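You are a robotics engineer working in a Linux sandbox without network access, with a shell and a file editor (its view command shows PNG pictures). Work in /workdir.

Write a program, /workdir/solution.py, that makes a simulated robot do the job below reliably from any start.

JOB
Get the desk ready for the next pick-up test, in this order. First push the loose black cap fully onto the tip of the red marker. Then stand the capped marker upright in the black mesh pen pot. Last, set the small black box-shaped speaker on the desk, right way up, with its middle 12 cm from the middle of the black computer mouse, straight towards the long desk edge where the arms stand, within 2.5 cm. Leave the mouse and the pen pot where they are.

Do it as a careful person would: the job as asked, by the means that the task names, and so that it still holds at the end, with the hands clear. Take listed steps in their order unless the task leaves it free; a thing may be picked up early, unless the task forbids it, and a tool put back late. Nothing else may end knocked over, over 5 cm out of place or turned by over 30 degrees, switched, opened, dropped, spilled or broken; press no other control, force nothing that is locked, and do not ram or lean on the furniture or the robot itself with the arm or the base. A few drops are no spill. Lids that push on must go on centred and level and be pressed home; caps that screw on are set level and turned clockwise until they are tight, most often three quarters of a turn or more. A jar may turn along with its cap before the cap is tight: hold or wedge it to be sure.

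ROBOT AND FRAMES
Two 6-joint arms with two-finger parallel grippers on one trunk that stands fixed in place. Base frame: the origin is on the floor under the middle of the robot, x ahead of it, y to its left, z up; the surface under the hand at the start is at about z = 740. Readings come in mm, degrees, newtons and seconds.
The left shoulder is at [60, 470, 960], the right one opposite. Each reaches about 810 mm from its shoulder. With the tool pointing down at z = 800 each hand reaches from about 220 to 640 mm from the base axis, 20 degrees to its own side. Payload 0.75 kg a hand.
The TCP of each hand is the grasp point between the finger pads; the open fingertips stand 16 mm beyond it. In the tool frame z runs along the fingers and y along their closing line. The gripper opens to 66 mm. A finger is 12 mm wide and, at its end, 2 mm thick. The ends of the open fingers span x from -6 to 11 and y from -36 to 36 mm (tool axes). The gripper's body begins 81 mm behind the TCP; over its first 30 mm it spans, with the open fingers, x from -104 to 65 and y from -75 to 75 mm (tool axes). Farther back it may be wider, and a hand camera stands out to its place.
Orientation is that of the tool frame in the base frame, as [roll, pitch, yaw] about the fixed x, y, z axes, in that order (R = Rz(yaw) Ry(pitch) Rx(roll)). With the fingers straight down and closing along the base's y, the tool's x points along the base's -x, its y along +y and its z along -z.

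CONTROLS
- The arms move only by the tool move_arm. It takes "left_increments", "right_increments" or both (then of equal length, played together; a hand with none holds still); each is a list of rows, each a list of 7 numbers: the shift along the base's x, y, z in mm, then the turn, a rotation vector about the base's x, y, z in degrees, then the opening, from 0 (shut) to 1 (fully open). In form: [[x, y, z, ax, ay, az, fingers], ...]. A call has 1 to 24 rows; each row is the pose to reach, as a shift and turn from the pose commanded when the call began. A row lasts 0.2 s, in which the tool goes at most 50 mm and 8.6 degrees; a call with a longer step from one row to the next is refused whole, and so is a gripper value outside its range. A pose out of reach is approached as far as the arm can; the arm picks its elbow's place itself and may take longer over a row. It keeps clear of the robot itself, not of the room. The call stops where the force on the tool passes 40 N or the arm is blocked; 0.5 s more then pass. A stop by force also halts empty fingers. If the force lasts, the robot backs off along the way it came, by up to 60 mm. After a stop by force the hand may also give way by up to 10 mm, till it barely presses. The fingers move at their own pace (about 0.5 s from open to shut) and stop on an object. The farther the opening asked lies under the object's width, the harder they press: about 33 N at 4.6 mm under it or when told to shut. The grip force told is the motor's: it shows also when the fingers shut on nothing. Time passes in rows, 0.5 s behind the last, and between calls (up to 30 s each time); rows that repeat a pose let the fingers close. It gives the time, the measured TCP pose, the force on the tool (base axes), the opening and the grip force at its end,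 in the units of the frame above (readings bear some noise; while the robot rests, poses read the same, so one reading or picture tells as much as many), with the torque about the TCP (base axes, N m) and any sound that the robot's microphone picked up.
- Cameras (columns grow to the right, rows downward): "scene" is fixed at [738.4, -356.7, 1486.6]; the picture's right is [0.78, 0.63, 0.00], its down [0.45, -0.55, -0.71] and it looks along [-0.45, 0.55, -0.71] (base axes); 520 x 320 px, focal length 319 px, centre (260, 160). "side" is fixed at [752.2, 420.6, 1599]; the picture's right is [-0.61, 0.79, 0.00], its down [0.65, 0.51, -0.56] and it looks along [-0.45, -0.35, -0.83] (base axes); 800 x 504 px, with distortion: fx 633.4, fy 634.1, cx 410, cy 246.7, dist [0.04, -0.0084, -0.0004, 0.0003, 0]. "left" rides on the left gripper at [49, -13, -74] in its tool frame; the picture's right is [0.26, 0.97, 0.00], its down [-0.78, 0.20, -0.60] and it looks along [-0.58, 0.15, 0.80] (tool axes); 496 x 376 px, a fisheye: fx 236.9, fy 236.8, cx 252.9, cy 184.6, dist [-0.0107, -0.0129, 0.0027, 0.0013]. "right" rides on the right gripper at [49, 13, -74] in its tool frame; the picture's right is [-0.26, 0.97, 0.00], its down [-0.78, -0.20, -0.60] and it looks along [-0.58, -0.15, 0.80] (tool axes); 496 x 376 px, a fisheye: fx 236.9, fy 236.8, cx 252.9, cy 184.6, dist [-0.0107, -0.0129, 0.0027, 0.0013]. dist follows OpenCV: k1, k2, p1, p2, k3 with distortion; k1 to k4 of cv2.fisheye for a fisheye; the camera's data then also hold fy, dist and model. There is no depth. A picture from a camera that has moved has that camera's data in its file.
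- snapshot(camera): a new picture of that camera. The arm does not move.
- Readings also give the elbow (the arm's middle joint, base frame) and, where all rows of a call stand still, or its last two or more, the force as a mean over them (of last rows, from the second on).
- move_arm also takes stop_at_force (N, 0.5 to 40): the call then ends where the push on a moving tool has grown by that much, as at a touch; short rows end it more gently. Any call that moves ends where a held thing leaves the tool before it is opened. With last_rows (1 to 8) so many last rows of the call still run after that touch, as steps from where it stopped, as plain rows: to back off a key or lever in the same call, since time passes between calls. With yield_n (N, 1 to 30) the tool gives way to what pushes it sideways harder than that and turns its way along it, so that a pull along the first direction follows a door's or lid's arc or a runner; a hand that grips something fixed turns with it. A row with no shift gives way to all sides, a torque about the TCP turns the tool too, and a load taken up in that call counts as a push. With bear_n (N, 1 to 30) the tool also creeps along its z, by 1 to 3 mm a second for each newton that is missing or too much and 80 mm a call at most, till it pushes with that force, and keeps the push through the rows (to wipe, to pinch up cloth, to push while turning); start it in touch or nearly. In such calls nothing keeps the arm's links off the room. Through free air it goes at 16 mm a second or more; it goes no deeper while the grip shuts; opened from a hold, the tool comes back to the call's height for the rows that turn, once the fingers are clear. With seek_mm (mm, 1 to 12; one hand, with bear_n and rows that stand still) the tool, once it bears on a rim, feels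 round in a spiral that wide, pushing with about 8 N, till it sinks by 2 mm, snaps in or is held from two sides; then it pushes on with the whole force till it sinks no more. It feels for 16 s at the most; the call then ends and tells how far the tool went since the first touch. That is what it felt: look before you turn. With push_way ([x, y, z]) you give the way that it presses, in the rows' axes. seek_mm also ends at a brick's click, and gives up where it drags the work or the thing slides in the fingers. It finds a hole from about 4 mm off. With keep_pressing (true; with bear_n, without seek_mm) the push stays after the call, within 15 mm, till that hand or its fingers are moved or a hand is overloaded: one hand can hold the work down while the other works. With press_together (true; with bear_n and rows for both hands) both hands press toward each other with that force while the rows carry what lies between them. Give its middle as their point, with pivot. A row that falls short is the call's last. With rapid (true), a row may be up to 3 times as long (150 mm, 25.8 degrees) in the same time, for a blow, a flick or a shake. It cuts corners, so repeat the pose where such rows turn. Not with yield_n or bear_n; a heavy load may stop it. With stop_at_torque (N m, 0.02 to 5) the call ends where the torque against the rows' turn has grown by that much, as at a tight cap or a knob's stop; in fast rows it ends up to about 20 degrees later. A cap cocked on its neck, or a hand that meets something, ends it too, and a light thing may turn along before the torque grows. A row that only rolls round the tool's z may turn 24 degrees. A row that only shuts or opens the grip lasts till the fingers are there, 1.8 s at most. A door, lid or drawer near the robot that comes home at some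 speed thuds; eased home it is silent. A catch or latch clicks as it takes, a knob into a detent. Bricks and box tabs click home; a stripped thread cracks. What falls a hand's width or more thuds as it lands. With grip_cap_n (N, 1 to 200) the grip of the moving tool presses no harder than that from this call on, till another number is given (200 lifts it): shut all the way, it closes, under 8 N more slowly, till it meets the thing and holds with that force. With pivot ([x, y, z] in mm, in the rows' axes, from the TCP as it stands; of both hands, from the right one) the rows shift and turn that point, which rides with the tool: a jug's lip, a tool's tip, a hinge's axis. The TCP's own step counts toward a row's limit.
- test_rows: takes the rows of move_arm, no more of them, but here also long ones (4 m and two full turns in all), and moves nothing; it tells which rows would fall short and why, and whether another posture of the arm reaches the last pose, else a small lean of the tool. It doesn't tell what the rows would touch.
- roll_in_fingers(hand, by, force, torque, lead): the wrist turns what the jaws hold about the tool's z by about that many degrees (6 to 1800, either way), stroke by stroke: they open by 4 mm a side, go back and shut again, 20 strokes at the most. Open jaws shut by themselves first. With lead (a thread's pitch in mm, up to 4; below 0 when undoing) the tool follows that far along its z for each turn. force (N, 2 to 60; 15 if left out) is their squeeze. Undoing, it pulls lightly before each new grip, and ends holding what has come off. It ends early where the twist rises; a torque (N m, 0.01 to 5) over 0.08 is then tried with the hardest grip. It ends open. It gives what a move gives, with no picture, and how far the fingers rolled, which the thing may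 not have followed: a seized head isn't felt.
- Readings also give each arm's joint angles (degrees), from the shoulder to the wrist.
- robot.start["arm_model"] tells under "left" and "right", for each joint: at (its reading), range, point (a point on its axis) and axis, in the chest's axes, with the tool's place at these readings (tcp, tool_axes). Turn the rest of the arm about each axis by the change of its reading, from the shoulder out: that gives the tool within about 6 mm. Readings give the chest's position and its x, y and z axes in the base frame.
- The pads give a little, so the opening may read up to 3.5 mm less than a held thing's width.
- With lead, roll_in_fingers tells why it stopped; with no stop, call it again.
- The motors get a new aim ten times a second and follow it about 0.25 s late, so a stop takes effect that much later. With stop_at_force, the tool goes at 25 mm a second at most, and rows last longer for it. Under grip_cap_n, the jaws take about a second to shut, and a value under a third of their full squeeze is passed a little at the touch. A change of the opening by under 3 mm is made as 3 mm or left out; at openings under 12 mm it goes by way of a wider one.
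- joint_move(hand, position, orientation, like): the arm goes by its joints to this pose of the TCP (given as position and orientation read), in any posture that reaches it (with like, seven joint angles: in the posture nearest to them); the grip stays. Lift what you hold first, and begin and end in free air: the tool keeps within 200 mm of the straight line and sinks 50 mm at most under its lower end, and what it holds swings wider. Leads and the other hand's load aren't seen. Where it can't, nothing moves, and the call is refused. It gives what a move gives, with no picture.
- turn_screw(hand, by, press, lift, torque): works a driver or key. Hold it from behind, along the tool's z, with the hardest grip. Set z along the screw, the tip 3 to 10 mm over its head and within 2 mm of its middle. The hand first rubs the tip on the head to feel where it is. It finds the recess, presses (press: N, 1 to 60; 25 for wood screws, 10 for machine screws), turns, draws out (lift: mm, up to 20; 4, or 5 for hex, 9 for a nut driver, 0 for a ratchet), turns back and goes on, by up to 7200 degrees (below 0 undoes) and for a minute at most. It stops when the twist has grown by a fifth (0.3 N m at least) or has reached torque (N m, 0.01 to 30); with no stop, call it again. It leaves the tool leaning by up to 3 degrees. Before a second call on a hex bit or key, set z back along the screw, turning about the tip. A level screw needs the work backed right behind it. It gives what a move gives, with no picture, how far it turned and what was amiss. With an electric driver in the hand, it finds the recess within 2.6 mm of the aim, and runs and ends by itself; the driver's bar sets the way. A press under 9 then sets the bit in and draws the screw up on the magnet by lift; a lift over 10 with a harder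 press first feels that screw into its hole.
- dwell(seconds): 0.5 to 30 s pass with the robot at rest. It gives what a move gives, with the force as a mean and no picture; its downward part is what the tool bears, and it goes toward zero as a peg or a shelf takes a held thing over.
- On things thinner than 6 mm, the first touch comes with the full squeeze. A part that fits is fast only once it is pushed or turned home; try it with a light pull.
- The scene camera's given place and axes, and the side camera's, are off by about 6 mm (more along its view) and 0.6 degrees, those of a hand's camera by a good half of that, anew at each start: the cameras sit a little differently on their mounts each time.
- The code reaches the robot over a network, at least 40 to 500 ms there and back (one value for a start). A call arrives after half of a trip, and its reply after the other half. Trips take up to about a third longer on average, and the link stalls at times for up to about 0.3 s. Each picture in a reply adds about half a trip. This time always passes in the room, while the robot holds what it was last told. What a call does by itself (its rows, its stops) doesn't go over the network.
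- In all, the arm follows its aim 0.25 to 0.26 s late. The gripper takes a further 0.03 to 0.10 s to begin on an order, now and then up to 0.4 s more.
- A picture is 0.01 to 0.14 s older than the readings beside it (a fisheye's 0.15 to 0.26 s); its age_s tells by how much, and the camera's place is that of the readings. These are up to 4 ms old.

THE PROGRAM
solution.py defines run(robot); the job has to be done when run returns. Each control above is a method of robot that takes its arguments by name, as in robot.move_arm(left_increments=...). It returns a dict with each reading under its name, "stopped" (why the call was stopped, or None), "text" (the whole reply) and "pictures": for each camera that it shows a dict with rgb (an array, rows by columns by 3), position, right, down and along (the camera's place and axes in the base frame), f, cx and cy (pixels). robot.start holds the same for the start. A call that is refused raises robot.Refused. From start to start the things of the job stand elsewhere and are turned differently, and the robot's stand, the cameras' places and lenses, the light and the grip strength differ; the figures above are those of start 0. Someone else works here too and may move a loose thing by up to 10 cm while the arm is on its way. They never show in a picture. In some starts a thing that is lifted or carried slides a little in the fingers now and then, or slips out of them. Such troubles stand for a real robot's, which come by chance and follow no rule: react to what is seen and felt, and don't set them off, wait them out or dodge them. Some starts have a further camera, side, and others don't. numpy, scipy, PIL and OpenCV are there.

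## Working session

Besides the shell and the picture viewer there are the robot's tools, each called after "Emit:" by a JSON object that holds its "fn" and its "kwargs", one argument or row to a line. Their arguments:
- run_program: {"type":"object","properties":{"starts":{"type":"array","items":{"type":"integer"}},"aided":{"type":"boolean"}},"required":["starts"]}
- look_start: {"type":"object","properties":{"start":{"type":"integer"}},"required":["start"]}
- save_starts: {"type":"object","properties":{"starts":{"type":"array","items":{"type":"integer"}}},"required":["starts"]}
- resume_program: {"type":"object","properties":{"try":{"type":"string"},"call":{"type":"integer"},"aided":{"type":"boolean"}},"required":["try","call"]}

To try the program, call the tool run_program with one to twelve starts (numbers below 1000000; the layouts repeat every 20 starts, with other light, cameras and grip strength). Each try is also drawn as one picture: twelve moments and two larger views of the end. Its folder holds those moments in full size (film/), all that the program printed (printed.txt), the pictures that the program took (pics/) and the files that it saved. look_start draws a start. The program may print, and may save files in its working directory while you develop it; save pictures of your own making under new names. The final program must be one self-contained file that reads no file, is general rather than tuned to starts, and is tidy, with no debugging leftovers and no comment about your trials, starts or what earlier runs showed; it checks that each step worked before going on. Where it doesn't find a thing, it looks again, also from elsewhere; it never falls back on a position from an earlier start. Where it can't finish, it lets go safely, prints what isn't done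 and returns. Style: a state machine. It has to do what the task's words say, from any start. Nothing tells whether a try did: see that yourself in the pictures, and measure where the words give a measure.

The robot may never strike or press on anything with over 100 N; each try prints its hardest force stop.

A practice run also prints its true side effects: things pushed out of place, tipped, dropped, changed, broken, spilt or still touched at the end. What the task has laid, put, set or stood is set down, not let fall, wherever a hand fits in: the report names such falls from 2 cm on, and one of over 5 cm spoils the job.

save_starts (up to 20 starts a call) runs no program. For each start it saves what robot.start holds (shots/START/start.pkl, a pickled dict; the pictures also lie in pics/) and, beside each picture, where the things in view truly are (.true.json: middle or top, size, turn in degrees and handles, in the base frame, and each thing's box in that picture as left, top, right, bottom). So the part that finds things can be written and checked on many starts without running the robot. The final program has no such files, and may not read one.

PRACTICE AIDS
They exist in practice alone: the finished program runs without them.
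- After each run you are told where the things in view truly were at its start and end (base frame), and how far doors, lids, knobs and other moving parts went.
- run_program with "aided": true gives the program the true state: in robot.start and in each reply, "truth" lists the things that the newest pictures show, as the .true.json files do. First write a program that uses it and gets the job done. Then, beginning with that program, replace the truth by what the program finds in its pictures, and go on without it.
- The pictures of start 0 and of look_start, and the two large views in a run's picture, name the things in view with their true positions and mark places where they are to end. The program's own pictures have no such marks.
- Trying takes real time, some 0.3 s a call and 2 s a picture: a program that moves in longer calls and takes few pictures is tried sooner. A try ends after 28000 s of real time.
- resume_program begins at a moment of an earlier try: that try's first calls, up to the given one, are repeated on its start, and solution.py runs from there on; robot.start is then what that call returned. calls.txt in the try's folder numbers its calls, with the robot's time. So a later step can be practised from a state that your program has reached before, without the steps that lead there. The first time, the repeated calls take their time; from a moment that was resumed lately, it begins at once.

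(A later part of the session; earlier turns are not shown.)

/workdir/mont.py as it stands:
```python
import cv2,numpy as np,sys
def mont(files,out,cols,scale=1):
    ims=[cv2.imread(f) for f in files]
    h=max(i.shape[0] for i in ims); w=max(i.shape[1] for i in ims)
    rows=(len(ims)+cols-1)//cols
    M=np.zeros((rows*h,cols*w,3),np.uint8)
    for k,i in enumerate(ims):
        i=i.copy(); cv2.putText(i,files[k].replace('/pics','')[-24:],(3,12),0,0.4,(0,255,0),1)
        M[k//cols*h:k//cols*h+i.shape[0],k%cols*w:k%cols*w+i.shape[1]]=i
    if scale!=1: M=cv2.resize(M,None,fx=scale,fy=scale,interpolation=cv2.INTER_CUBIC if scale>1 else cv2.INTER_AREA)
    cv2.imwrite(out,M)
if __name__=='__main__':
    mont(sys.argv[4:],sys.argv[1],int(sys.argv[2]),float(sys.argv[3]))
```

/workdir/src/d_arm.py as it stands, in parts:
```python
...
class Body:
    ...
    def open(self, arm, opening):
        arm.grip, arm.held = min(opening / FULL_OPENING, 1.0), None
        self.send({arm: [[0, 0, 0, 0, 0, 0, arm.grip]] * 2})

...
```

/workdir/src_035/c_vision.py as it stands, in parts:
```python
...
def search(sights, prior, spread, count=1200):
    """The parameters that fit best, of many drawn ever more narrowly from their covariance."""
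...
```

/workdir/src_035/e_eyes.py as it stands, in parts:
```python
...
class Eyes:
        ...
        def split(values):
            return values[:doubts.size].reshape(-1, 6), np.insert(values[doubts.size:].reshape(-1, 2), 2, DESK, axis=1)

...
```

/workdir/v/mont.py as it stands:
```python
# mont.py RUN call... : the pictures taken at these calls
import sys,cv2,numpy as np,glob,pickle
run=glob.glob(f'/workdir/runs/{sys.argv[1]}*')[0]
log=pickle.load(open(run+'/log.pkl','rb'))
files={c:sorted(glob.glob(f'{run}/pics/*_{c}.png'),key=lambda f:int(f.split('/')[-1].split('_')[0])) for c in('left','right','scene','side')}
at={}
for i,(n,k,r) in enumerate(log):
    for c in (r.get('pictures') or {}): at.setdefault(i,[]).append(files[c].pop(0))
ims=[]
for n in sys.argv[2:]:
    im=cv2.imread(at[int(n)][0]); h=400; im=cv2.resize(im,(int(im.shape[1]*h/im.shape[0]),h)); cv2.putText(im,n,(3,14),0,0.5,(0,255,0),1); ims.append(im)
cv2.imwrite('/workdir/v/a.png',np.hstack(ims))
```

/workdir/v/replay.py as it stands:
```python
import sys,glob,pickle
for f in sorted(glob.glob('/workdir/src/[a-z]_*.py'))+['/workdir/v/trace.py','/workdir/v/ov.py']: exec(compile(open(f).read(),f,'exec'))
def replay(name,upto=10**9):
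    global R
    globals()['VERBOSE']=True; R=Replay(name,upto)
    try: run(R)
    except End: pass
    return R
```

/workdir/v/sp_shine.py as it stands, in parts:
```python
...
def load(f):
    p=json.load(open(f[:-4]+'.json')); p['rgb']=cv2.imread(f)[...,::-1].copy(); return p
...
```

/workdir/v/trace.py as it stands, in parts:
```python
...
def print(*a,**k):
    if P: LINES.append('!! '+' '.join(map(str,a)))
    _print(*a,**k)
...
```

Emit:
{"fn": "run_program", "kwargs": {
  "starts": [46,47,42,54],
  "aided": true
}}

```text
start 46: the program ran to its end; ended at 1434 s after 1210 calls; force stops 0; side effects: none; picture: runs/038_start46/film.png
truly, at the start (base frame, mm): red marker middle [413.0, 50.0, 746.0], turned -90.0 degrees; pen pot middle [291.0, 280.0, 789.0], turned -48.0 degrees; small speaker middle [495.0, 214.0, 750.0], turned 103.0 degrees; desk top [595.0, -300.0, 740.0], turned -90.0 degrees; computer mouse middle [641.0, -59.0, 760.0], turned -89.0 degrees; red marker cap middle [500.0, 30.0, 765.0], turned -90.0 degrees; main mouse button middle [667.0, -45.0, 763.0], turned to -0.0 degrees (shut 0.0, open 2.0); menu mouse button middle [671.0, -70.0, 762.0], turned to -0.0 degrees (shut 0.0, open 2.0); scroll wheel middle [672.0, -57.0, 761.0], turned to -0.0 degrees (shut 0.0, open 360.0); small usb plug middle [592.0, -312.0, 772.0], turned -2.0 degrees; usb cable middle [665.0, -185.0, 747.0]
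truly, at the end (base frame, mm): red marker middle [413.0, 50.0, 746.0], turned -90.0 degrees; pen pot middle [291.0, 280.0, 789.0], turned -48.0 degrees; small speaker middle [428.0, 188.0, 750.0], turned 62.0 degrees; desk top [595.0, -300.0, 740.0], turned -90.0 degrees; computer mouse middle [641.0, -59.0, 760.0], turned -89.0 degrees; red marker cap middle [500.0, 30.0, 765.0], turned -90.0 degrees; mouse mat middle [520.0, 370.0, 742.0], turned -87.0 degrees; main mouse button middle [667.0, -45.0, 763.0], turned to -0.0 degrees (shut 0.0, open 2.0); scroll wheel middle [672.0, -57.0, 761.0], turned to -0.0 degrees (shut 0.0, open 360.0); first signal lead middle [534.0, -520.0, 779.0]; menu mouse button middle [671.0, -70.0, 762.0], turned to -0.0 degrees (shut 0.0, open 2.0); second signal lead middle [535.0, -553.0, 789.0]; wide tape strip middle [550.0, -476.0, 740.0], turned -90.0 degrees; plain tape flag middle [578.0, -502.0, 781.0], turned -107.0 degrees; wired breadboard middle [526.0, -545.0, 744.0], turned -70.0 degrees; input tape flag middle [583.0, -564.0, 817.0], turned -92.0 degrees
truly, parts that move: main mouse button turns from 0 (shut) to 2 (open) degrees: -0 at the start, -0 to -0 on the way, -0 at the end; menu mouse button turns from 0 (shut) to 2 (open) degrees: -0 at the start, -0 to -0 on the way, -0 at the end; scroll wheel turns from 0 (shut) to 360 (open) degrees: -0 at the start, -0 to -0 on the way, -0 at the end; left carton flap turns from 180 (shut) to 0 (open) degrees: -0 at the start, -0 to -0 on the way, -0 at the end; second charger bay slides from 0 (shut) to 0 (open) mm: -0 at the start, -0 to -0 on the way, -0 at the end; first charger bay slides from 0 (shut) to 0 (open) mm: -0 at the start, -0 to -0 on the way, -0 at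 the end; ctrl key slides from 0 (shut) to 2 (open) mm: -0 at the start, -0 to -0 on the way, -0 at the end; fn key slides from 0 (shut) to 2 (open) mm: -0 at the start, -0 to -0 on the way, -0 at the end
done

start 47: the program ran to its end; ended at 1244 s after 1215 calls; force stops 0; side effects: none; picture: runs/038_start47/film.png
truly, at the start (base frame, mm): red marker middle [413.0, 0.0, 746.0], turned -90.0 degrees; pen pot middle [355.0, 294.0, 789.0], turned 42.0 degrees; small speaker middle [521.0, 143.0, 750.0], turned 22.0 degrees; desk top [595.0, -350.0, 740.0], turned -90.0 degrees; computer mouse middle [452.0, -123.0, 760.0], turned -89.0 degrees; main mouse button middle [478.0, -110.0, 763.0], turned to -0.0 degrees (shut 0.0, open 2.0); scroll wheel middle [483.0, -122.0, 761.0], turned to -0.0 degrees (shut 0.0, open 360.0); menu mouse button middle [482.0, -135.0, 762.0], turned to -0.0 degrees (shut 0.0, open 2.0); red marker cap middle [500.0, -20.0, 765.0], turned -90.0 degrees; mouse mat middle [520.0, 320.0, 742.0], turned -87.0 degrees
truly, at the end (base frame, mm): red marker middle [413.0, 0.0, 746.0], turned -90.0 degrees; pen pot middle [355.0, 294.0, 789.0], turned 42.0 degrees; small speaker middle [519.0, 172.0, 750.0], turned 36.0 degrees; desk top [595.0, -350.0, 740.0], turned -90.0 degrees; computer mouse middle [452.0, -123.0, 760.0], turned -89.0 degrees; mouse mat middle [520.0, 320.0, 742.0], turned -87.0 degrees; red marker cap middle [500.0, -20.0, 765.0], turned -90.0 degrees; main mouse button middle [478.0, -110.0, 763.0], turned to -0.0 degrees (shut 0.0, open 2.0); scroll wheel middle [483.0, -122.0, 761.0], turned to -0.0 degrees (shut 0.0, open 360.0); menu mouse button middle [482.0, -135.0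, 762.0], turned to -0.0 degrees (shut 0.0, open 2.0); ctrl key middle [821.0, 174.0, 760.0], slid to -0.0 (shut 0.0, open 2.0); fn key middle [821.0, 153.0, 760.0], slid to -0.0 (shut 0.0, open 2.0); menu key middle [822.0, 134.0, 760.0], slid to -0.0 (shut 0.0, open 2.0); alt key middle [822.0, 115.0, 760.0], slid to -0.0 (shut 0.0, open 2.0); second charger bay middle [747.0, 380.0, 757.0], slid to -0.0 (shut 0.0, open 0.0); shift key middle [841.0, 165.0, 760.0], slid to -0.0 (shut 0.0, open 2.0)
truly, parts that move: main mouse button turns from 0 (shut) to 2 (open) degrees: -0 at the start, -0 to -0 on the way, -0 at the end; scroll wheel turns from 0 (shut) to 360 (open) degrees: -0 at the start, -0 to -0 on the way, -0 at the end; menu mouse button turns from 0 (shut) to 2 (open) degrees: -0 at the start, -0 to -0 on the way, -0 at the end; left carton flap turns from 180 (shut) to 0 (open) degrees: -0 at the start, -0 to -0 on the way, -0 at the end; menu key slides from 0 (shut) to 2 (open) mm: -0 at the start, -0 to -0 on the way, -0 at the end; fn key slides from 0 (shut) to 2 (open) mm: -0 at the start, -0 to -0 on the way, -0 at the end; alt key slides from 0 (shut) to 2 (open) mm: -0 at the start, -0 to -0 on the way, -0 at the end; ctrl key slides from 0 (shut) to 2 (open) mm: -0 at the start, -0 to -0 on the way, -0 at the end
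done

start 42: the program ran to its end; ended at 1542 s after 1197 calls; force stops 1, the hardest at 40 N; side effects: none; picture: runs/038_start42/film.png
truly, at the start (base frame, mm): red marker middle [413.0, 50.0, 746.0], turned -90.0 degrees; pen pot middle [408.0, 158.0, 789.0], turned -68.0 degrees; small speaker middle [608.0, 171.0, 750.0], turned 144.0 degrees; desk top [595.0, -300.0, 740.0], turned -90.0 degrees; computer mouse middle [468.0, -105.0, 760.0], turned -89.0 degrees; mouse mat middle [520.0, 370.0, 742.0], turned -87.0 degrees; red marker cap middle [500.0, 30.0, 765.0], turned -90.0 degrees; main mouse button middle [494.0, -92.0, 763.0], turned to -0.0 degrees (shut 0.0, open 2.0); scroll wheel middle [499.0, -104.0, 761.0], turned to -0.0 degrees (shut 0.0, open 360.0); menu mouse button middle [498.0, -117.0, 762.0], turned to -0.0 degrees (shut 0.0, open 2.0)
truly, at the end (base frame, mm): red marker middle [413.0, 50.0, 746.0], turned -90.0 degrees; pen pot middle [408.0, 158.0, 789.0], turned -68.0 degrees; small speaker middle [584.0, 153.0, 750.0], turned 101.0 degrees; desk top [595.0, -300.0, 740.0], turned -90.0 degrees; computer mouse middle [468.0, -105.0, 760.0], turned -89.0 degrees; red marker cap middle [500.0, 30.0, 765.0], turned -90.0 degrees; mouse mat middle [520.0, 370.0, 742.0], turned -87.0 degrees; alt key middle [822.0, 165.0, 760.0], slid to -0.0 (shut 0.0, open 2.0); menu key middle [822.0, 184.0, 760.0], slid to -0.0 (shut 0.0, open 2.0); fn key middle [821.0, 203.0, 760.0], slid to -0.0 (shut 0.0, open 2.0); ctrl key middle [821.0, 224.0, 760.0], slid to -0.0 (shut 0.0, open 2.0); space key middle [823.0, 101.0, 760.0], slid to -0.0 (shut 0.0, open 2.0); laptop middle [827.0, 93.0, 750.0],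 turned -89.0 degrees; x key middle [842.0, 165.0, 760.0], slid to -0.0 (shut 0.0, open 2.0); z key middle [841.0, 184.0, 760.0], slid to -0.0 (shut 0.0, open 2.0); c key middle [842.0, 146.0, 760.0], slid to -0.0 (shut 0.0, open 2.0)
truly, parts that move: main mouse button turns from 0 (shut) to 2 (open) degrees: -0 at the start, -0 to -0 on the way, -0 at the end; scroll wheel turns from 0 (shut) to 360 (open) degrees: -0 at the start, -0 to -0 on the way, -0 at the end; menu mouse button turns from 0 (shut) to 2 (open) degrees: -0 at the start, -0 to -0 on the way, -0 at the end; left carton flap turns from 180 (shut) to 0 (open) degrees: -0 at the start, -0 to -0 on the way, -0 at the end; front carton flap turns from 180 (shut) to 0 (open) degrees: 25 at the start, 25 to 25 on the way, 25 at the end; second charger bay slides from 0 (shut) to 0 (open) mm: -0 at the start, -0 to -0 on the way, -0 at the end; alt key slides from 0 (shut) to 2 (open) mm: -0 at the start, -0 to -0 on the way, -0 at the end; shift key slides from 0 (shut) to 2 (open) mm: -0 at the start, -0 to -0 on the way, -0 at the end
done

start 54: the program ran to its end; ended at 1169 s after 1174 calls; force stops 0; side effects: none; picture: runs/038_start54/film.png
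truly, at the start (base frame, mm): red marker middle [413.0, -50.0, 746.0], turned -90.0 degrees; pen pot middle [297.0, 88.0, 789.0], turned -51.0 degrees; small speaker middle [490.0, 101.0, 750.0], turned -113.0 degrees; desk top [595.0, -400.0, 740.0], turned -90.0 degrees; computer mouse middle [476.0, -202.0, 760.0], turned -89.0 degrees; main mouse button middle [502.0, -189.0, 763.0], turned to -0.0 degrees (shut 0.0, open 2.0); scroll wheel middle [507.0, -201.0, 761.0], turned to -0.0 degrees (shut 0.0, open 360.0); menu mouse button middle [506.0, -214.0, 762.0], turned to -0.0 degrees (shut 0.0, open 2.0); red marker cap middle [500.0, -70.0, 765.0], turned -90.0 degrees; mouse mat middle [520.0, 270.0, 742.0], turned -87.0 degrees
truly, at the end (base frame, mm): red marker middle [413.0, -50.0, 746.0], turned -90.0 degrees; pen pot middle [297.0, 88.0, 789.0], turned -51.0 degrees; small speaker middle [388.0, 133.0, 750.0], turned -114.0 degrees; desk top [595.0, -400.0, 740.0], turned -90.0 degrees; computer mouse middle [476.0, -202.0, 760.0], turned -89.0 degrees; mouse mat middle [520.0, 270.0, 742.0], turned -87.0 degrees; red marker cap middle [500.0, -70.0, 765.0], turned -90.0 degrees; main mouse button middle [502.0, -189.0, 763.0], turned to -0.0 degrees (shut 0.0, open 2.0); scroll wheel middle [507.0, -201.0, 761.0], turned to -0.0 degrees (shut 0.0, open 360.0); menu mouse button middle [506.0, -214.0, 762.0], turned to -0.0 degrees (shut 0.0, open 2.0); small usb plug middle [592.0, -412.0, 772.0], turned -2.0 degrees; first signal lead middle [534.0, -620.0, 779.0]; wide tape strip middle [551.0, -576.0, 740.0], turned -90.0 degrees; second signal lead middle [535.0, -653.0, 789.0]; second charger bay middle [746.0, 330.0, 757.0], slid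 to -0.0 (shut 0.0, open 0.0); plain tape flag middle [578.0, -602.0, 781.0], turned -107.0 degrees
truly, parts that move: main mouse button turns from 0 (shut) to 2 (open) degrees: -0 at the start, -0 to -0 on the way, -0 at the end; scroll wheel turns from 0 (shut) to 360 (open) degrees: -0 at the start, -0 to -0 on the way, -0 at the end; menu mouse button turns from 0 (shut) to 2 (open) degrees: -0 at the start, -0 to -0 on the way, -0 at the end; fn key slides from 0 (shut) to 2 (open) mm: -0 at the start, -0 to -0 on the way, -0 at the end; ctrl key slides from 0 (shut) to 2 (open) mm: -0 at the start, -0 to -0 on the way, -0 at the end; menu key slides from 0 (shut) to 2 (open) mm: -0 at the start, -0 to -0 on the way, -0 at the end; second charger bay slides from 0 (shut) to 0 (open) mm: -0 at the start, -0 to -0 on the way, -0 at the end; shift key slides from 0 (shut) to 2 (open) mm: -0 at the start, -0 to -0 on the way, -0 at the end
done
```

```bash
cd /workdir; cat > v/res.py <<'E'
import pickle,glob,sys
R=[r for p in sys.argv[1:] for f in glob.glob(f'/workdir/runs/{p}*/res.pkl') for r in pickle.load(open(f,'rb'))]
print([r[1] for r in R if r[0]=='trouble']); R=[r for r in R if r[0]!='trouble']
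for F in sorted({r[2] for r in R}):
  for lo,hi in((0,1),(1,2),(2,3),(3,4),(4,5.1),(5.1,20)):
    S=[r for r in R if r[2]==F and lo<=r[1]<hi]
    print(F,lo,len(S),'stuck',sum(len(r)>5 for r in S),' '.join(f'{r[3]:.1f}'+'*'*(len(r)>5) for r in sorted(S,key=lambda r:r[3])))
for r in R:
    if len(r)>5: print(r)
E
python3 v/res.py 038
```

```text
['the speaker has slipped out of', 'the speaker has slipped out of', 'the fingers have not closed pr', 'stopped in row 15 (left hand):', 'the fingers have not closed pr', 'the speaker has slipped out of']
11 0 11 stuck 0 33.1 33.5 33.6 33.6 33.6 33.7 33.7 33.7 33.8 34.2 34.2
11 1 9 stuck 0 32.6 32.8 33.0 33.5 33.6 33.6 33.7 34.2 34.3
11 2 4 stuck 0 33.7 33.7 33.7 34.5
11 3 8 stuck 0 32.3 33.5 33.9 33.9 33.9 34.2 34.2 34.2
11 4 6 stuck 0 32.2 33.0 33.7 34.1 34.1 34.2
11 5.1 17 stuck 0 32.6 32.8 32.9 33.0 33.7 33.7 34.2 34.2 34.2 34.2 34.4 34.5 34.5 34.5 34.6 34.6 35.2
200 0 11 stuck 0 33.0 33.1 33.1 33.2 33.3 33.4 33.4 33.4 33.4 33.4 33.4
200 1 15 stuck 1 31.7 32.2 32.8 33.0 33.1* 33.2 33.3 33.3 33.3 33.3 33.4 33.4 33.4 33.4 33.6
200 2 7 stuck 1 31.6 33.1 33.2 33.3 33.3* 33.4 34.4
200 3 9 stuck 1 31.7 32.2 33.0 33.4 33.4 33.4 33.6* 33.6 33.9
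200 4 12 stuck 0 32.0 33.0 33.0 33.2 33.3 33.3 33.3 33.3 33.4 33.6 33.9 33.9
200 5.1 29 stuck 1 31.9 32.3 32.3 32.6 32.7 32.7 33.3 33.4 33.5* 33.6 33.6 33.6 33.9 33.9 33.9 33.9 33.9 33.9 33.9 33.9 33.9 33.9 33.9 33.9 33.9 33.9 33.9 34.0 34.1
[-43, 3.6, 200, 33.6, 'y-', 'down', 'r-', 'p+12', 'p+22', 'free']
[-35, 1.9, 200, 33.1, 'p-12', 'y-', 'r-', 'free']
[-35, 7, 200, 33.5, 'r-', 'free']
[-35, 2.2, 200, 33.3, 'y-', 'y+', 'free']
```

```bash
cd /workdir; python3 - <<'E'
import pickle,glob
for f in glob.glob('/workdir/runs/038*/res.pkl'):
    R=pickle.load(open(f,'rb'))
    for i,r in enumerate(R):
        if r[0]=='trouble': print(f[-18:-8],i,R[i-1],r)
E
grep -B4 "STOPPED" runs/038*/trace.txt | cut -c10-170 | grep -v close | sed 's/.trace.txt//'; grep -h "shut" runs/038*/trace.txt | awk '$(NF-1)<30 || $(NF-1)>37.4'
```

```text
38_start46 4 [-24, 7, 200, 33.9, 'free'] ['trouble', 'the speaker has slipped out of']
38_start46 5 ['trouble', 'the speaker has slipped out of'] ['trouble', 'the speaker has slipped out of']
38_start42 21 [-24, 2.2, 11, 33.7, 'free'] ['trouble', 'the fingers have not closed pr']
38_start42 22 ['trouble', 'the fingers have not closed pr'] ['trouble', 'stopped in row 15 (left hand):']
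38_start42 34 [-10, 7, 200, 31.9, 'free'] ['trouble', 'the fingers have not closed pr']
38_start54 15 [-10, 3.1, 200, 32.2, 'free'] ['trouble', 'the speaker has slipped out of']
start42-[749 926s]    touch 14.2 [-8.5, 4.5, 3.9]
start42-[751 932s]    shut left 0.0 10.2
start42:[757 940s]    STOPPED stopped in row 15 (left hand): the force on the tool passed its limit at 40 N (the readings are from after the stop); the

start46-[147 179s]    touch 1.4 [-9.3, 7.9, 14.5]
start46-[149 184s]    shut left 34.2 8.9
start46:[150 186s]    STOPPED stopped in row 4 (left hand): the held thing left the tool; the commanded pose is now the measured one
start46-[166 203s]    touch 2.2 [-16.4, 8.9, 18.0]
start46-[168 208s]    shut left 34.5 10.3
start46:[169 210s]    STOPPED stopped in row 4 (left hand): the held thing left the tool; the commanded pose is now the measured one

start54-[514 534s]    touch -0.2 [-6.2, 4.1, 12.3]
start54-[516 538s]    shut left 33.5 10.4
start54:[517 540s]    STOPPED stopped in row 4 (left hand): the held thing left the tool; the commanded pose is now the measured one
[751 932s]    shut left 0.0 10.2
[1163 1490s]    shut left 0.0 15.5
```

```bash
cd /workdir; grep -B5 "shut left 0.0" runs/038_start42/trace.txt | cut -c1-150; cat v/q.py | head -20; python3 - <<'E'
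import pickle,numpy as np
log=pickle.load(open('/workdir/runs/038_start42/log.pkl','rb'))
for a,b in((742,752),(1154,1164)):
  for i in range(a,b):
    n,k,r=log[i]; t=[t for t in r.get('truth') or [] if 'speaker' in t['name']]
    print(i,n[:4],r['left_position'],r['left_orientation'],r['left_wrist_force'],r['left_joint angles'][1:4:2],t and (t[0]['centre'],t[0]['yaw']))
E
```

```text
[712 875s]    in_fingers [(0.75, array([-2.5, -0.4,  0.4,  2.7, -0.1])), (0.76, array([-3.2, -0.5, -0.3,  3.8, -0.3]))]
[722 888s]    touch -1.9 [12.8, -5.1, 7.2]
[735 907s]    close spe [614. 157.] h124 s0.69 e[ 2. -5.] z0 skew [-3.9  0.2  1.1]
[737 910s]    close spe [613. 157.] h124 s0.71 e[ 1. -5.] z-1 skew [-3.9  0.3  1.2]
[749 926s]    touch 14.2 [-8.5, 4.5, 3.9]
[751 932s]    shut left 0.0 10.2
--
[1132 1444s]    in_fingers [(0.74, array([-2.8, -0.1,  2.5,  1.4, -0.1])), (0.73, array([-2.5,  0. ,  3.3,  0.5, -0.4]))]
[1140 1456s]    touch -3.3 [-24.9, 14.8, 8.0]
[1153 1477s]    close spe [584. 145.] h102 s0.79 e[-5. -7.] z-2 skew [-4.9 -1.   1.6]
[1156 1480s]    close spe [583. 146.] h102 s0.83 e[-6. -6.] z-5 skew [-4.  -1.2  1.6]
[1161 1486s]    touch 16.6 [-2.7, 0.0, 3.2]
[1163 1490s]    shut left 0.0 15.5
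# q.py RUN FROM TO : joints, lag and force per call
exec(open('v/replay.py').read())
name,a,b=sys.argv[1],int(sys.argv[2]),int(sys.argv[3])
_say=say
def say(*x):
    if a<=len(P.log)-1<=b: _say(*x)
_send=Body.send
def send(s,rows,ends=None,**o):
    cmd={arm:(ends or {}).get(arm,arm.command).copy() for arm in rows}; q0={arm:arm.joints for arm in rows}
    try: _send(s,rows,ends)
    finally:
        if a<=len(P.log)-1<=b:
            for arm in rows: _say(arm.name[0],len(rows[arm]),'q',arm.joints,'dq',np.array2string(arm.joints-q0[arm],precision=2),'lag',np.array2string(cmd[arm]-arm.joints,precision=2),'F',P.last[arm.name+'_wrist_force'])
Body.send=send
replay(name,b)
742 move [605.3, 159.4, 780.8] [170.6, 6.0, 121.0] [20.1, -10.8, -1.6] [66.0, 33.7] ([612.0, 162.0, 750.0], 120.0)
743 move [614.0, 152.4, 788.3] [170.3, 7.7, 121.2] [4.7, -4.1, 5.7] [68.6, 27.3] ([612.0, 162.0, 750.0], 120.0)
744 move [611.6, 156.4, 772.7] [170.5, 6.6, 121.1] [-28.9, 17.5, 2.8] [69.4, 28.5] ([612.0, 162.0, 750.0], 120.0)
745 move [613.5, 154.4, 780.4] [170.6, 7.0, 121.3] [-2.8, 2.3, 3.0] [69.8, 26.3] ([612.0, 162.0, 750.0], 120.0)
746 move [608.7, 158.3, 766.5] [170.9, 5.8, 121.3] [16.8, -10.1, -0.7] [69.7, 29.1] ([612.0, 162.0, 750.0], 120.0)
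747 move [610.6, 157.0, 772.4] [170.7, 6.2, 121.4] [-6.5, 3.8, -2.3] [69.7, 27.8] ([612.0, 162.0, 750.0], 120.0)
748 move [611.6, 154.3, 772.9] [170.7, 6.9, 121.1] [-11.0, 6.1, 2.4] [69.7, 27.8] ([612.0, 162.0, 750.0], 120.0)
749 move [613.3, 153.4, 773.0] [170.5, 7.4, 121.0] [-8.5, 4.5, 3.9] [69.7, 27.8] ([612.0, 162.0, 750.0], 120.0)
750 move [610.4, 156.6, 778.9] [170.8, 6.2, 121.3] [2.6, -1.4, -0.9] [69.3, 27.5] ([612.0, 162.0, 750.0], 120.0)
751 move [610.5, 156.7, 778.2] [170.8, 6.3, 121.3] [14.3, -8.5, -1.5] [69.2, 27.8] ([612.0, 162.0, 750.0], 120.0)
1154 move [575.0, 187.9, 804.3] [179.5, 38.4, 99.8] [-16.5, 7.1, 4.3] [47.7, 73.9] ([589.0, 152.0, 750.0], 100.0)
1155 move [574.2, 188.1, 797.5] [179.9, 38.0, 100.2] [-19.7, 6.8, 3.7] [48.4, 73.8] ([589.0, 152.0, 750.0], 100.0)Traceback (most recent call last):
  File "<stdin>", line 6, in <module>
KeyError: 'left_position'
```

```bash
cd /workdir; cat runs/03[0-8]*/trace.txt | grep " touch " | sed 's/.*touch //; s/[][,]//g' | python3 -c "
import sys,numpy as np
a=np.array([[float(x) for x in l.split()] for l in sys.stdin]); print(len(a))
for lo,hi in((-20,-6),(-6,-2),(-2,2),(2,5),(5,8),(8,11),(11,30)):
    s=a[(a[:,0]>=lo)&(a[:,0]<hi)]; print(lo,hi,len(s),np.percentile(s[:,3],[0,5,25,50,75,100]).round(0), np.sort(s[:,3]).round(0) if lo>=8 else '')
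"; python3 - <<'E'
import pickle,numpy as np
log=pickle.load(open('/workdir/runs/038_start42/log.pkl','rb'))
for i in range(1157,1163):
    n,k,r=log[i]
    print(i,np.round(k['left_increments'][-1][:3],1),r['left_position'],r['left_wrist_force'],r['left_joint angles'][1:4:2])
E
```

```text
449
-20 -6 6 [ 7.  7.  8.  9. 11. 14.] 
-6 -2 34 [ 5.  5.  8. 10. 13. 18.] 
-2 2 270 [ 3.  7. 10. 11. 13. 21.] 
2 5 103 [ 6.  8. 10. 12. 14. 23.] 
5 8 13 [ 9.  9. 11. 13. 14. 21.] 
8 11 13 [ 4.  4.  6. 10. 18. 23.] [ 4.  4.  6.  6.  7.  9. 10. 12. 14. 18. 22. 23. 23.]
11 30 10 [ 3.  3.  4.  8. 13. 17.] [ 3.  4.  4.  4.  7.  9.  9. 14. 15. 17.]
1157 [  5.5 -22.6 -26.4] [577.6, 166.6, 770.7] [-17.4, 7.0, 7.2] [53.8, 69.1]
1158 [  4.1 -14.4  -5.4] [583.6, 151.5, 764.1] [-20.5, 8.4, 6.0] [56.5, 64.8]
1159 [ 0.3 -1.  18.5] [579.8, 152.6, 758.8] [23.0, -8.5, -9.3] [56.5, 66.0]
1160 [ 4.7 -1.9 11.4] [582.5, 151.5, 766.7] [-0.5, 0.8, -8.3] [55.9, 65.5]
1161 [ -3.1   4.9 -25.9] [585.0, 149.6, 768.4] [-2.7, 0.0, 3.2] [55.9, 65.5]
1162 [ 0.1 -0.1 26.5] [581.4, 151.2, 772.5] [19.9, -8.9, -10.3] [55.1, 66.0]
```

```bash
cd /workdir; python3 v/mont.py 035_start52 103 104; cp v/a.png v/b.png; python3 v/mont.py 035_start52 76 77; python3 -c "
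import cv2,numpy as np
a=cv2.imread('v/b.png');b=cv2.imread('v/a.png');w=max(a.shape[1],b.shape[1])
f=lambda i:np.pad(i,((0,0),(0,w-i.shape[1]),(0,0)))
cv2.imwrite('v/a.png',np.vstack([f(a),f(b)]))"; grep " look " runs/035_start40/trace.txt | cut -c1-140 | head -9; grep " look " runs/035_start46/trace.txt | cut -c1-140| head -9
```

```text
[77 170s]    look 0.80 0.74 0.49 0.12 off [ 11.9 -15.4   3. ] t12.4 true d 42 dp [  3.6 -13.9  -5. ] sk [ 3.6 -4.1  0.5 -3.5  3.   2.6]
[81 175s]    look 0.78 0.73 0.26 0.14 off [ 10.  -15.8  -2.6] t2.1 true d 51 dp [  3.2 -16.5 -18.5] sk [ 5.4 -5.7  0.9 -2.8  2.4  2.6]
[86 181s]    look 0.80 0.72 0.45 0.00 off [23.2  1.2 -2.1] t3.5 true d 65 dp [  3.4 -18.  -17.1] sk [ 5.6 -6.9  1.4 -2.9  4.   2.4]
[92 188s]    look 0.80 0.74 0.46 0.11 off [22.3  5.3 -2. ] t2.1 true d 52 dp [  6.6 -11.5 -11.6] sk [ 5.2 -6.5  1.4 -2.7  4.1  2.1]
[97 194s]    look 0.80 0.75 0.41 0.16 off [  6.8 -10.8   0.8] t3.8 true d 42 dp [  8.8 -15.2 -21.1] sk [ 5.5 -7.6  3.  -1.7  3.6  1.4]
[101 198s]    look 0.80 0.76 0.56 0.10 off [22.5 13.2  1.2] t3.2 true d 48 dp [10.5 -7.6 -7.6] sk [ 4.8 -6.7  1.5 -2.7  4.2  2.2]
[106 204s]    look 0.81 0.75 0.54 0.11 off [21.7 12.8  2.6] t1.1 true d 33 dp [11.7  0.1  5.4] sk [ 3.5 -5.8  1.1 -2.9  5.1  1.8]
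[110 208s]    look 0.80 0.76 0.60 0.32 off [22.  16.5  1.8] t6.3 true d 21 dp [13.1  8.2 18.6] sk [ 1.1 -2.3 -0.8 -2.1  3.4  2.8]
[147 286s]    look 0.71 0.76 0.58 0.00 off [25.8 -3.  -0.6] t16.2 true d 36 dp [ 6.6 -1.1  5.3] sk [ 3.  -1.7 -1.6 -4.2  1.8  3.2]
[86 168s]    look 0.68 0.86 0.54 0.39 off [ 16.3 -12.9 -22.2] t7.1 true d 17 dp [14.7 -5.4 -0.2] sk [ 1.4  0.5  3.7 -1.3 -0.4  0.7]
[90 171s]    look 0.69 0.84 0.54 0.25 off [14.7  5.9  2. ] t0.9 true d 18 dp [ 10.8 -10.6  -1.6] sk [ 2.6  0.2  2.8 -2.1 -0.2  0.8]
[94 174s]    look 0.69 0.85 0.40 0.16 off [16.   4.7 -1.2] t2.6 true d 27 dp [  7.1 -17.   -5.7] sk [ 3.8 -0.2  1.4 -2.3 -0.1  1.6]
[98 178s]    look 0.69 0.84 0.42 0.28 off [15.1  6.9  1.1] t2.1 true d 33 dp [  3.8 -22.9  -9.6] sk [ 4.8 -0.3  0.5 -2.2 -0.2  1.8]
[102 181s]    look 0.69 0.84 0.40 0.27 off [14.7  6.5  0.4] t2.0 true d 39 dp [ -0.8 -28.3 -13.9] sk [ 5.7 -0.6 -0.9 -2.  -0.2  2.4]
[140 249s]    look 0.72 0.87 0.61 0.00 off [19.7  2.3 -6.4] t8.0 true d 28 dp [-3.6  0.6 -0.1] sk [ 1.  -0.1 -2.1 -0.9  0.3  1.2]
[145 253s]    look 0.72 0.86 0.57 0.00 off [21.6  0.1 -0.5] t0.8 true d 30 dp [-2.8  0.6 -0.3] sk [ 0.9  0.  -2.6 -1.  -1.   0.8]
[149 256s]    look 0.73 0.86 0.62 0.15 off [21.3  8.2  1.5] t2.3 true d 18 dp [1.2 8.2 7.9] sk [ 0.4 -0.1 -2.6 -1.9  0.2  0.5]
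[153 260s]    look 0.74 0.86 0.60 0.32 off [ 9.3 -1.1  1.1] t0.5 true d 8 dp [1.7 6.6 7.1] sk [-0.  -0.3 -2.4 -1.2  0.7  0.2]
```

View /workdir/v/a.png

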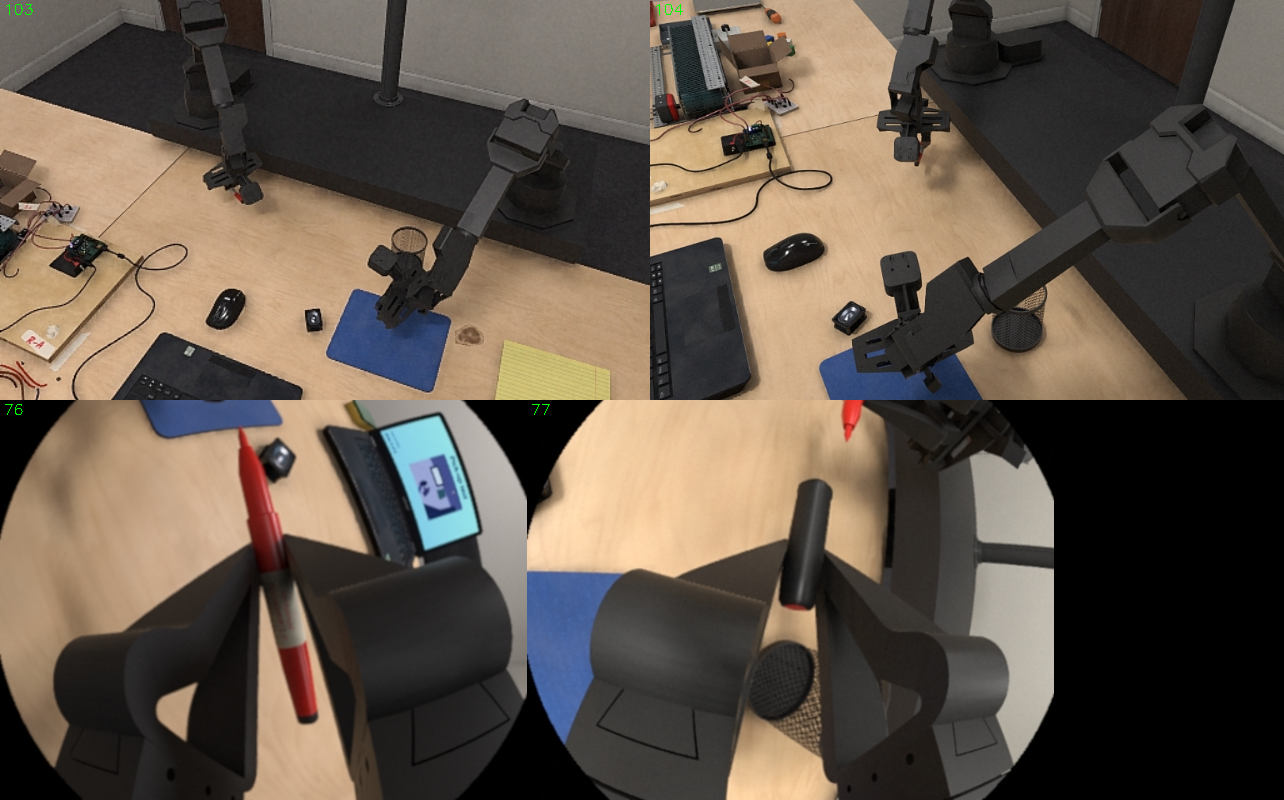

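```bash
cd /workdir; cat v/jl.py; (OMP_NUM_THREADS=1 python3 v/jl.py 035_start46 86 98 >/dev/null; cp v/a.png v/b.png; OMP_NUM_THREADS=1 python3 v/jl.py 035_start40 77 86 > /dev/null); python3 -c "
import cv2,numpy as np
a=cv2.imread('v/b.png');b=cv2.imread('v/a.png');print(a.shape)
im=np.vstack([a,b]); s=1400/im.shape[1]; cv2.imwrite('v/a.png',cv2.resize(im,None,fx=s,fy=s,interpolation=cv2.INTER_AREA))"
```

```text
# jl.py RUN FROM TO [size]: overlays of join looks
exec(open('v/replay.py').read())
def say(*x): pass
ims=[]; want=[int(x) for x in sys.argv[2:]]; b=max(want)
_s=Join.sights
def sights(s):
    s.last=_s(s); s.before=s.values; return s.last
Join.sights=sights
_l=Join.look
def look(s,*x,**k):
    r=_l(s,*x,**k)
    if R.i in want:
        for k,idx in((0,(0,3)),(1,(1,2))):
            rgb=R.rgb[s.hands[k].name]; v=s.last[idx[0]].view; K=1.6
            im=cv2.resize(np.clip(rgb.astype(float)**0.7*5.3,0,255).astype(np.uint8)[...,::-1],None,fx=K,fy=K,interpolation=cv2.INTER_CUBIC)
            m=cv2.resize(v.open,im.shape[1::-1])<0.5; im[m]=(im[m]*0.7+[60,0,0]).astype(np.uint8)
            for i in idx:
                for vals,col in((s.before,(0,255,255)),(s.values,(0,255,0))):
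                    for p in v.project(placed(v,s.last[i].outline,*s.last[i].pose(vals))[0]): cv2.circle(im,tuple(((p+.5)*K-.5).round().astype(int)),1,col,-1)
            im=im[:400,190:610].copy(); cv2.putText(im,f'{R.i} {s.hands[k].name} {r[idx[0]]:.2f} {r[idx[1]]:.2f}',(3,390),0,0.5,(255,255,255),1); ims.append(im)
    return r
Join.look=look
replay(sys.argv[1],b); sheet(ims[:6],min(len(ims),4) if len(ims)<5 else 3,'v/a.png')
(400, 1680, 3)
```

View /workdir/v/a.png

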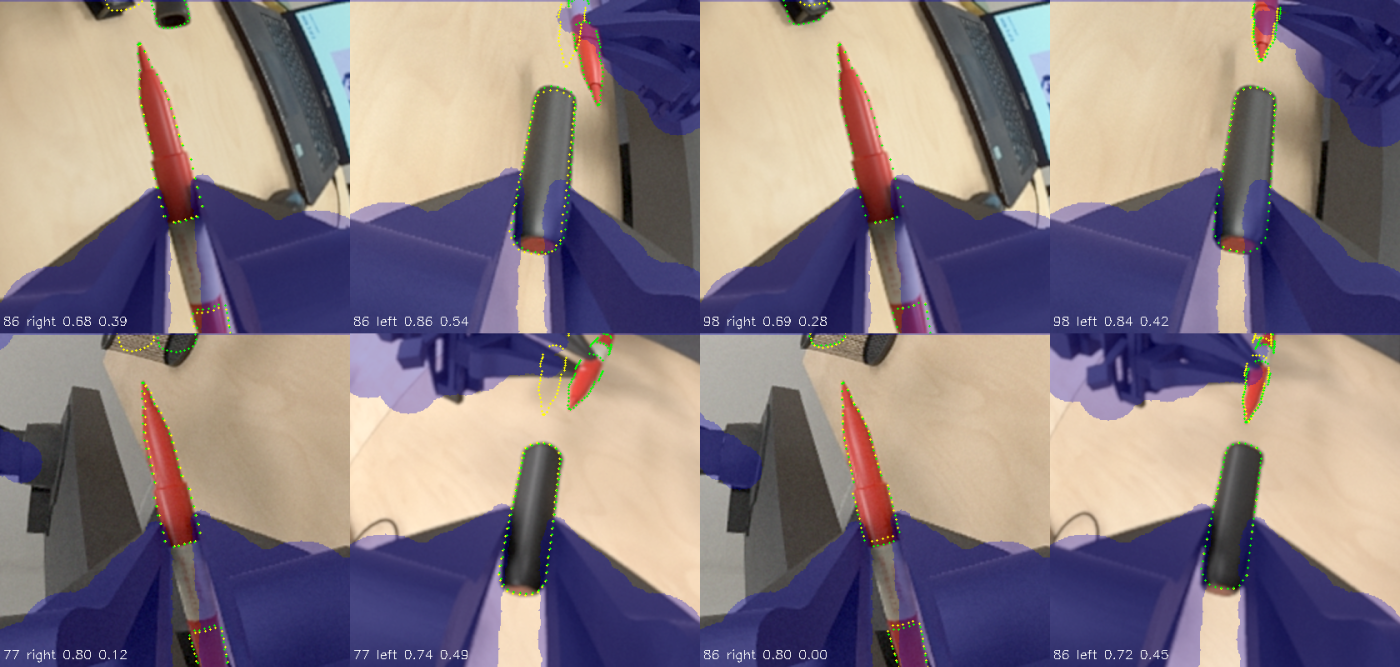

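```bash
cd /workdir; python3 - <<'E'
import glob,re,numpy as np,collections
C=collections.defaultdict(list); S=collections.defaultdict(list)
for f in glob.glob('/workdir/runs/03[0-8]*/trace.txt')+glob.glob('/workdir/runs/027*/trace.txt'):
    for l in open(f):
        m=re.search(r'close (\w+) .* s(\d\.\d+) e\[\s*(\S+)\s+(\S+?)\s*\]',l)
        if m: C[m[1],np.hypot(float(m[3]),float(m[4]))<26].append(float(m[2]))
        if 'seen' in l:
            for m in re.finditer(r'(\w+) (\d\.\d+) e(\d+)',l): S[m[1],int(m[3])<22].append(float(m[2]))
for D in C,S:
    for k in sorted(D): print(k[0],bool(k[1]),len(D[k]),np.percentile(D[k],[0,1,5,25,50,90,100]).round(2).tolist())
    print()
E
```

```text
cap True 72 [0.75, 0.75, 0.83, 0.93, 0.96, 0.98, 0.99]
mar True 89 [0.71, 0.72, 0.84, 0.95, 0.98, 0.99, 1.0]
pot True 55 [0.2, 0.21, 0.24, 0.45, 0.54, 0.6, 0.66]
spe False 3 [0.37, 0.37, 0.38, 0.4, 0.42, 0.44, 0.45]
spe True 450 [0.32, 0.61, 0.71, 0.79, 0.83, 0.91, 0.96]

cap True 332 [0.35, 0.42, 0.55, 0.79, 0.95, 1.53, 1.9]
mar False 52 [0.32, 0.32, 0.34, 0.39, 0.45, 0.5, 0.71]
mar True 210 [0.38, 0.42, 0.42, 0.97, 1.36, 1.76, 2.24]
mou False 1 [0.41, 0.41, 0.41, 0.41, 0.41, 0.41, 0.41]
mou True 1631 [0.38, 0.48, 0.76, 0.88, 1.2, 1.69, 1.98]
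pot False 13 [0.28, 0.28, 0.28, 0.29, 0.33, 0.45, 0.53]
pot True 1438 [0.28, 0.32, 0.37, 0.57, 0.76, 1.12, 1.61]
spe False 13 [0.34, 0.34, 0.34, 0.36, 0.4, 0.49, 0.5]
spe True 1365 [0.35, 0.54, 0.83, 1.06, 1.38, 1.68, 2.2]
```

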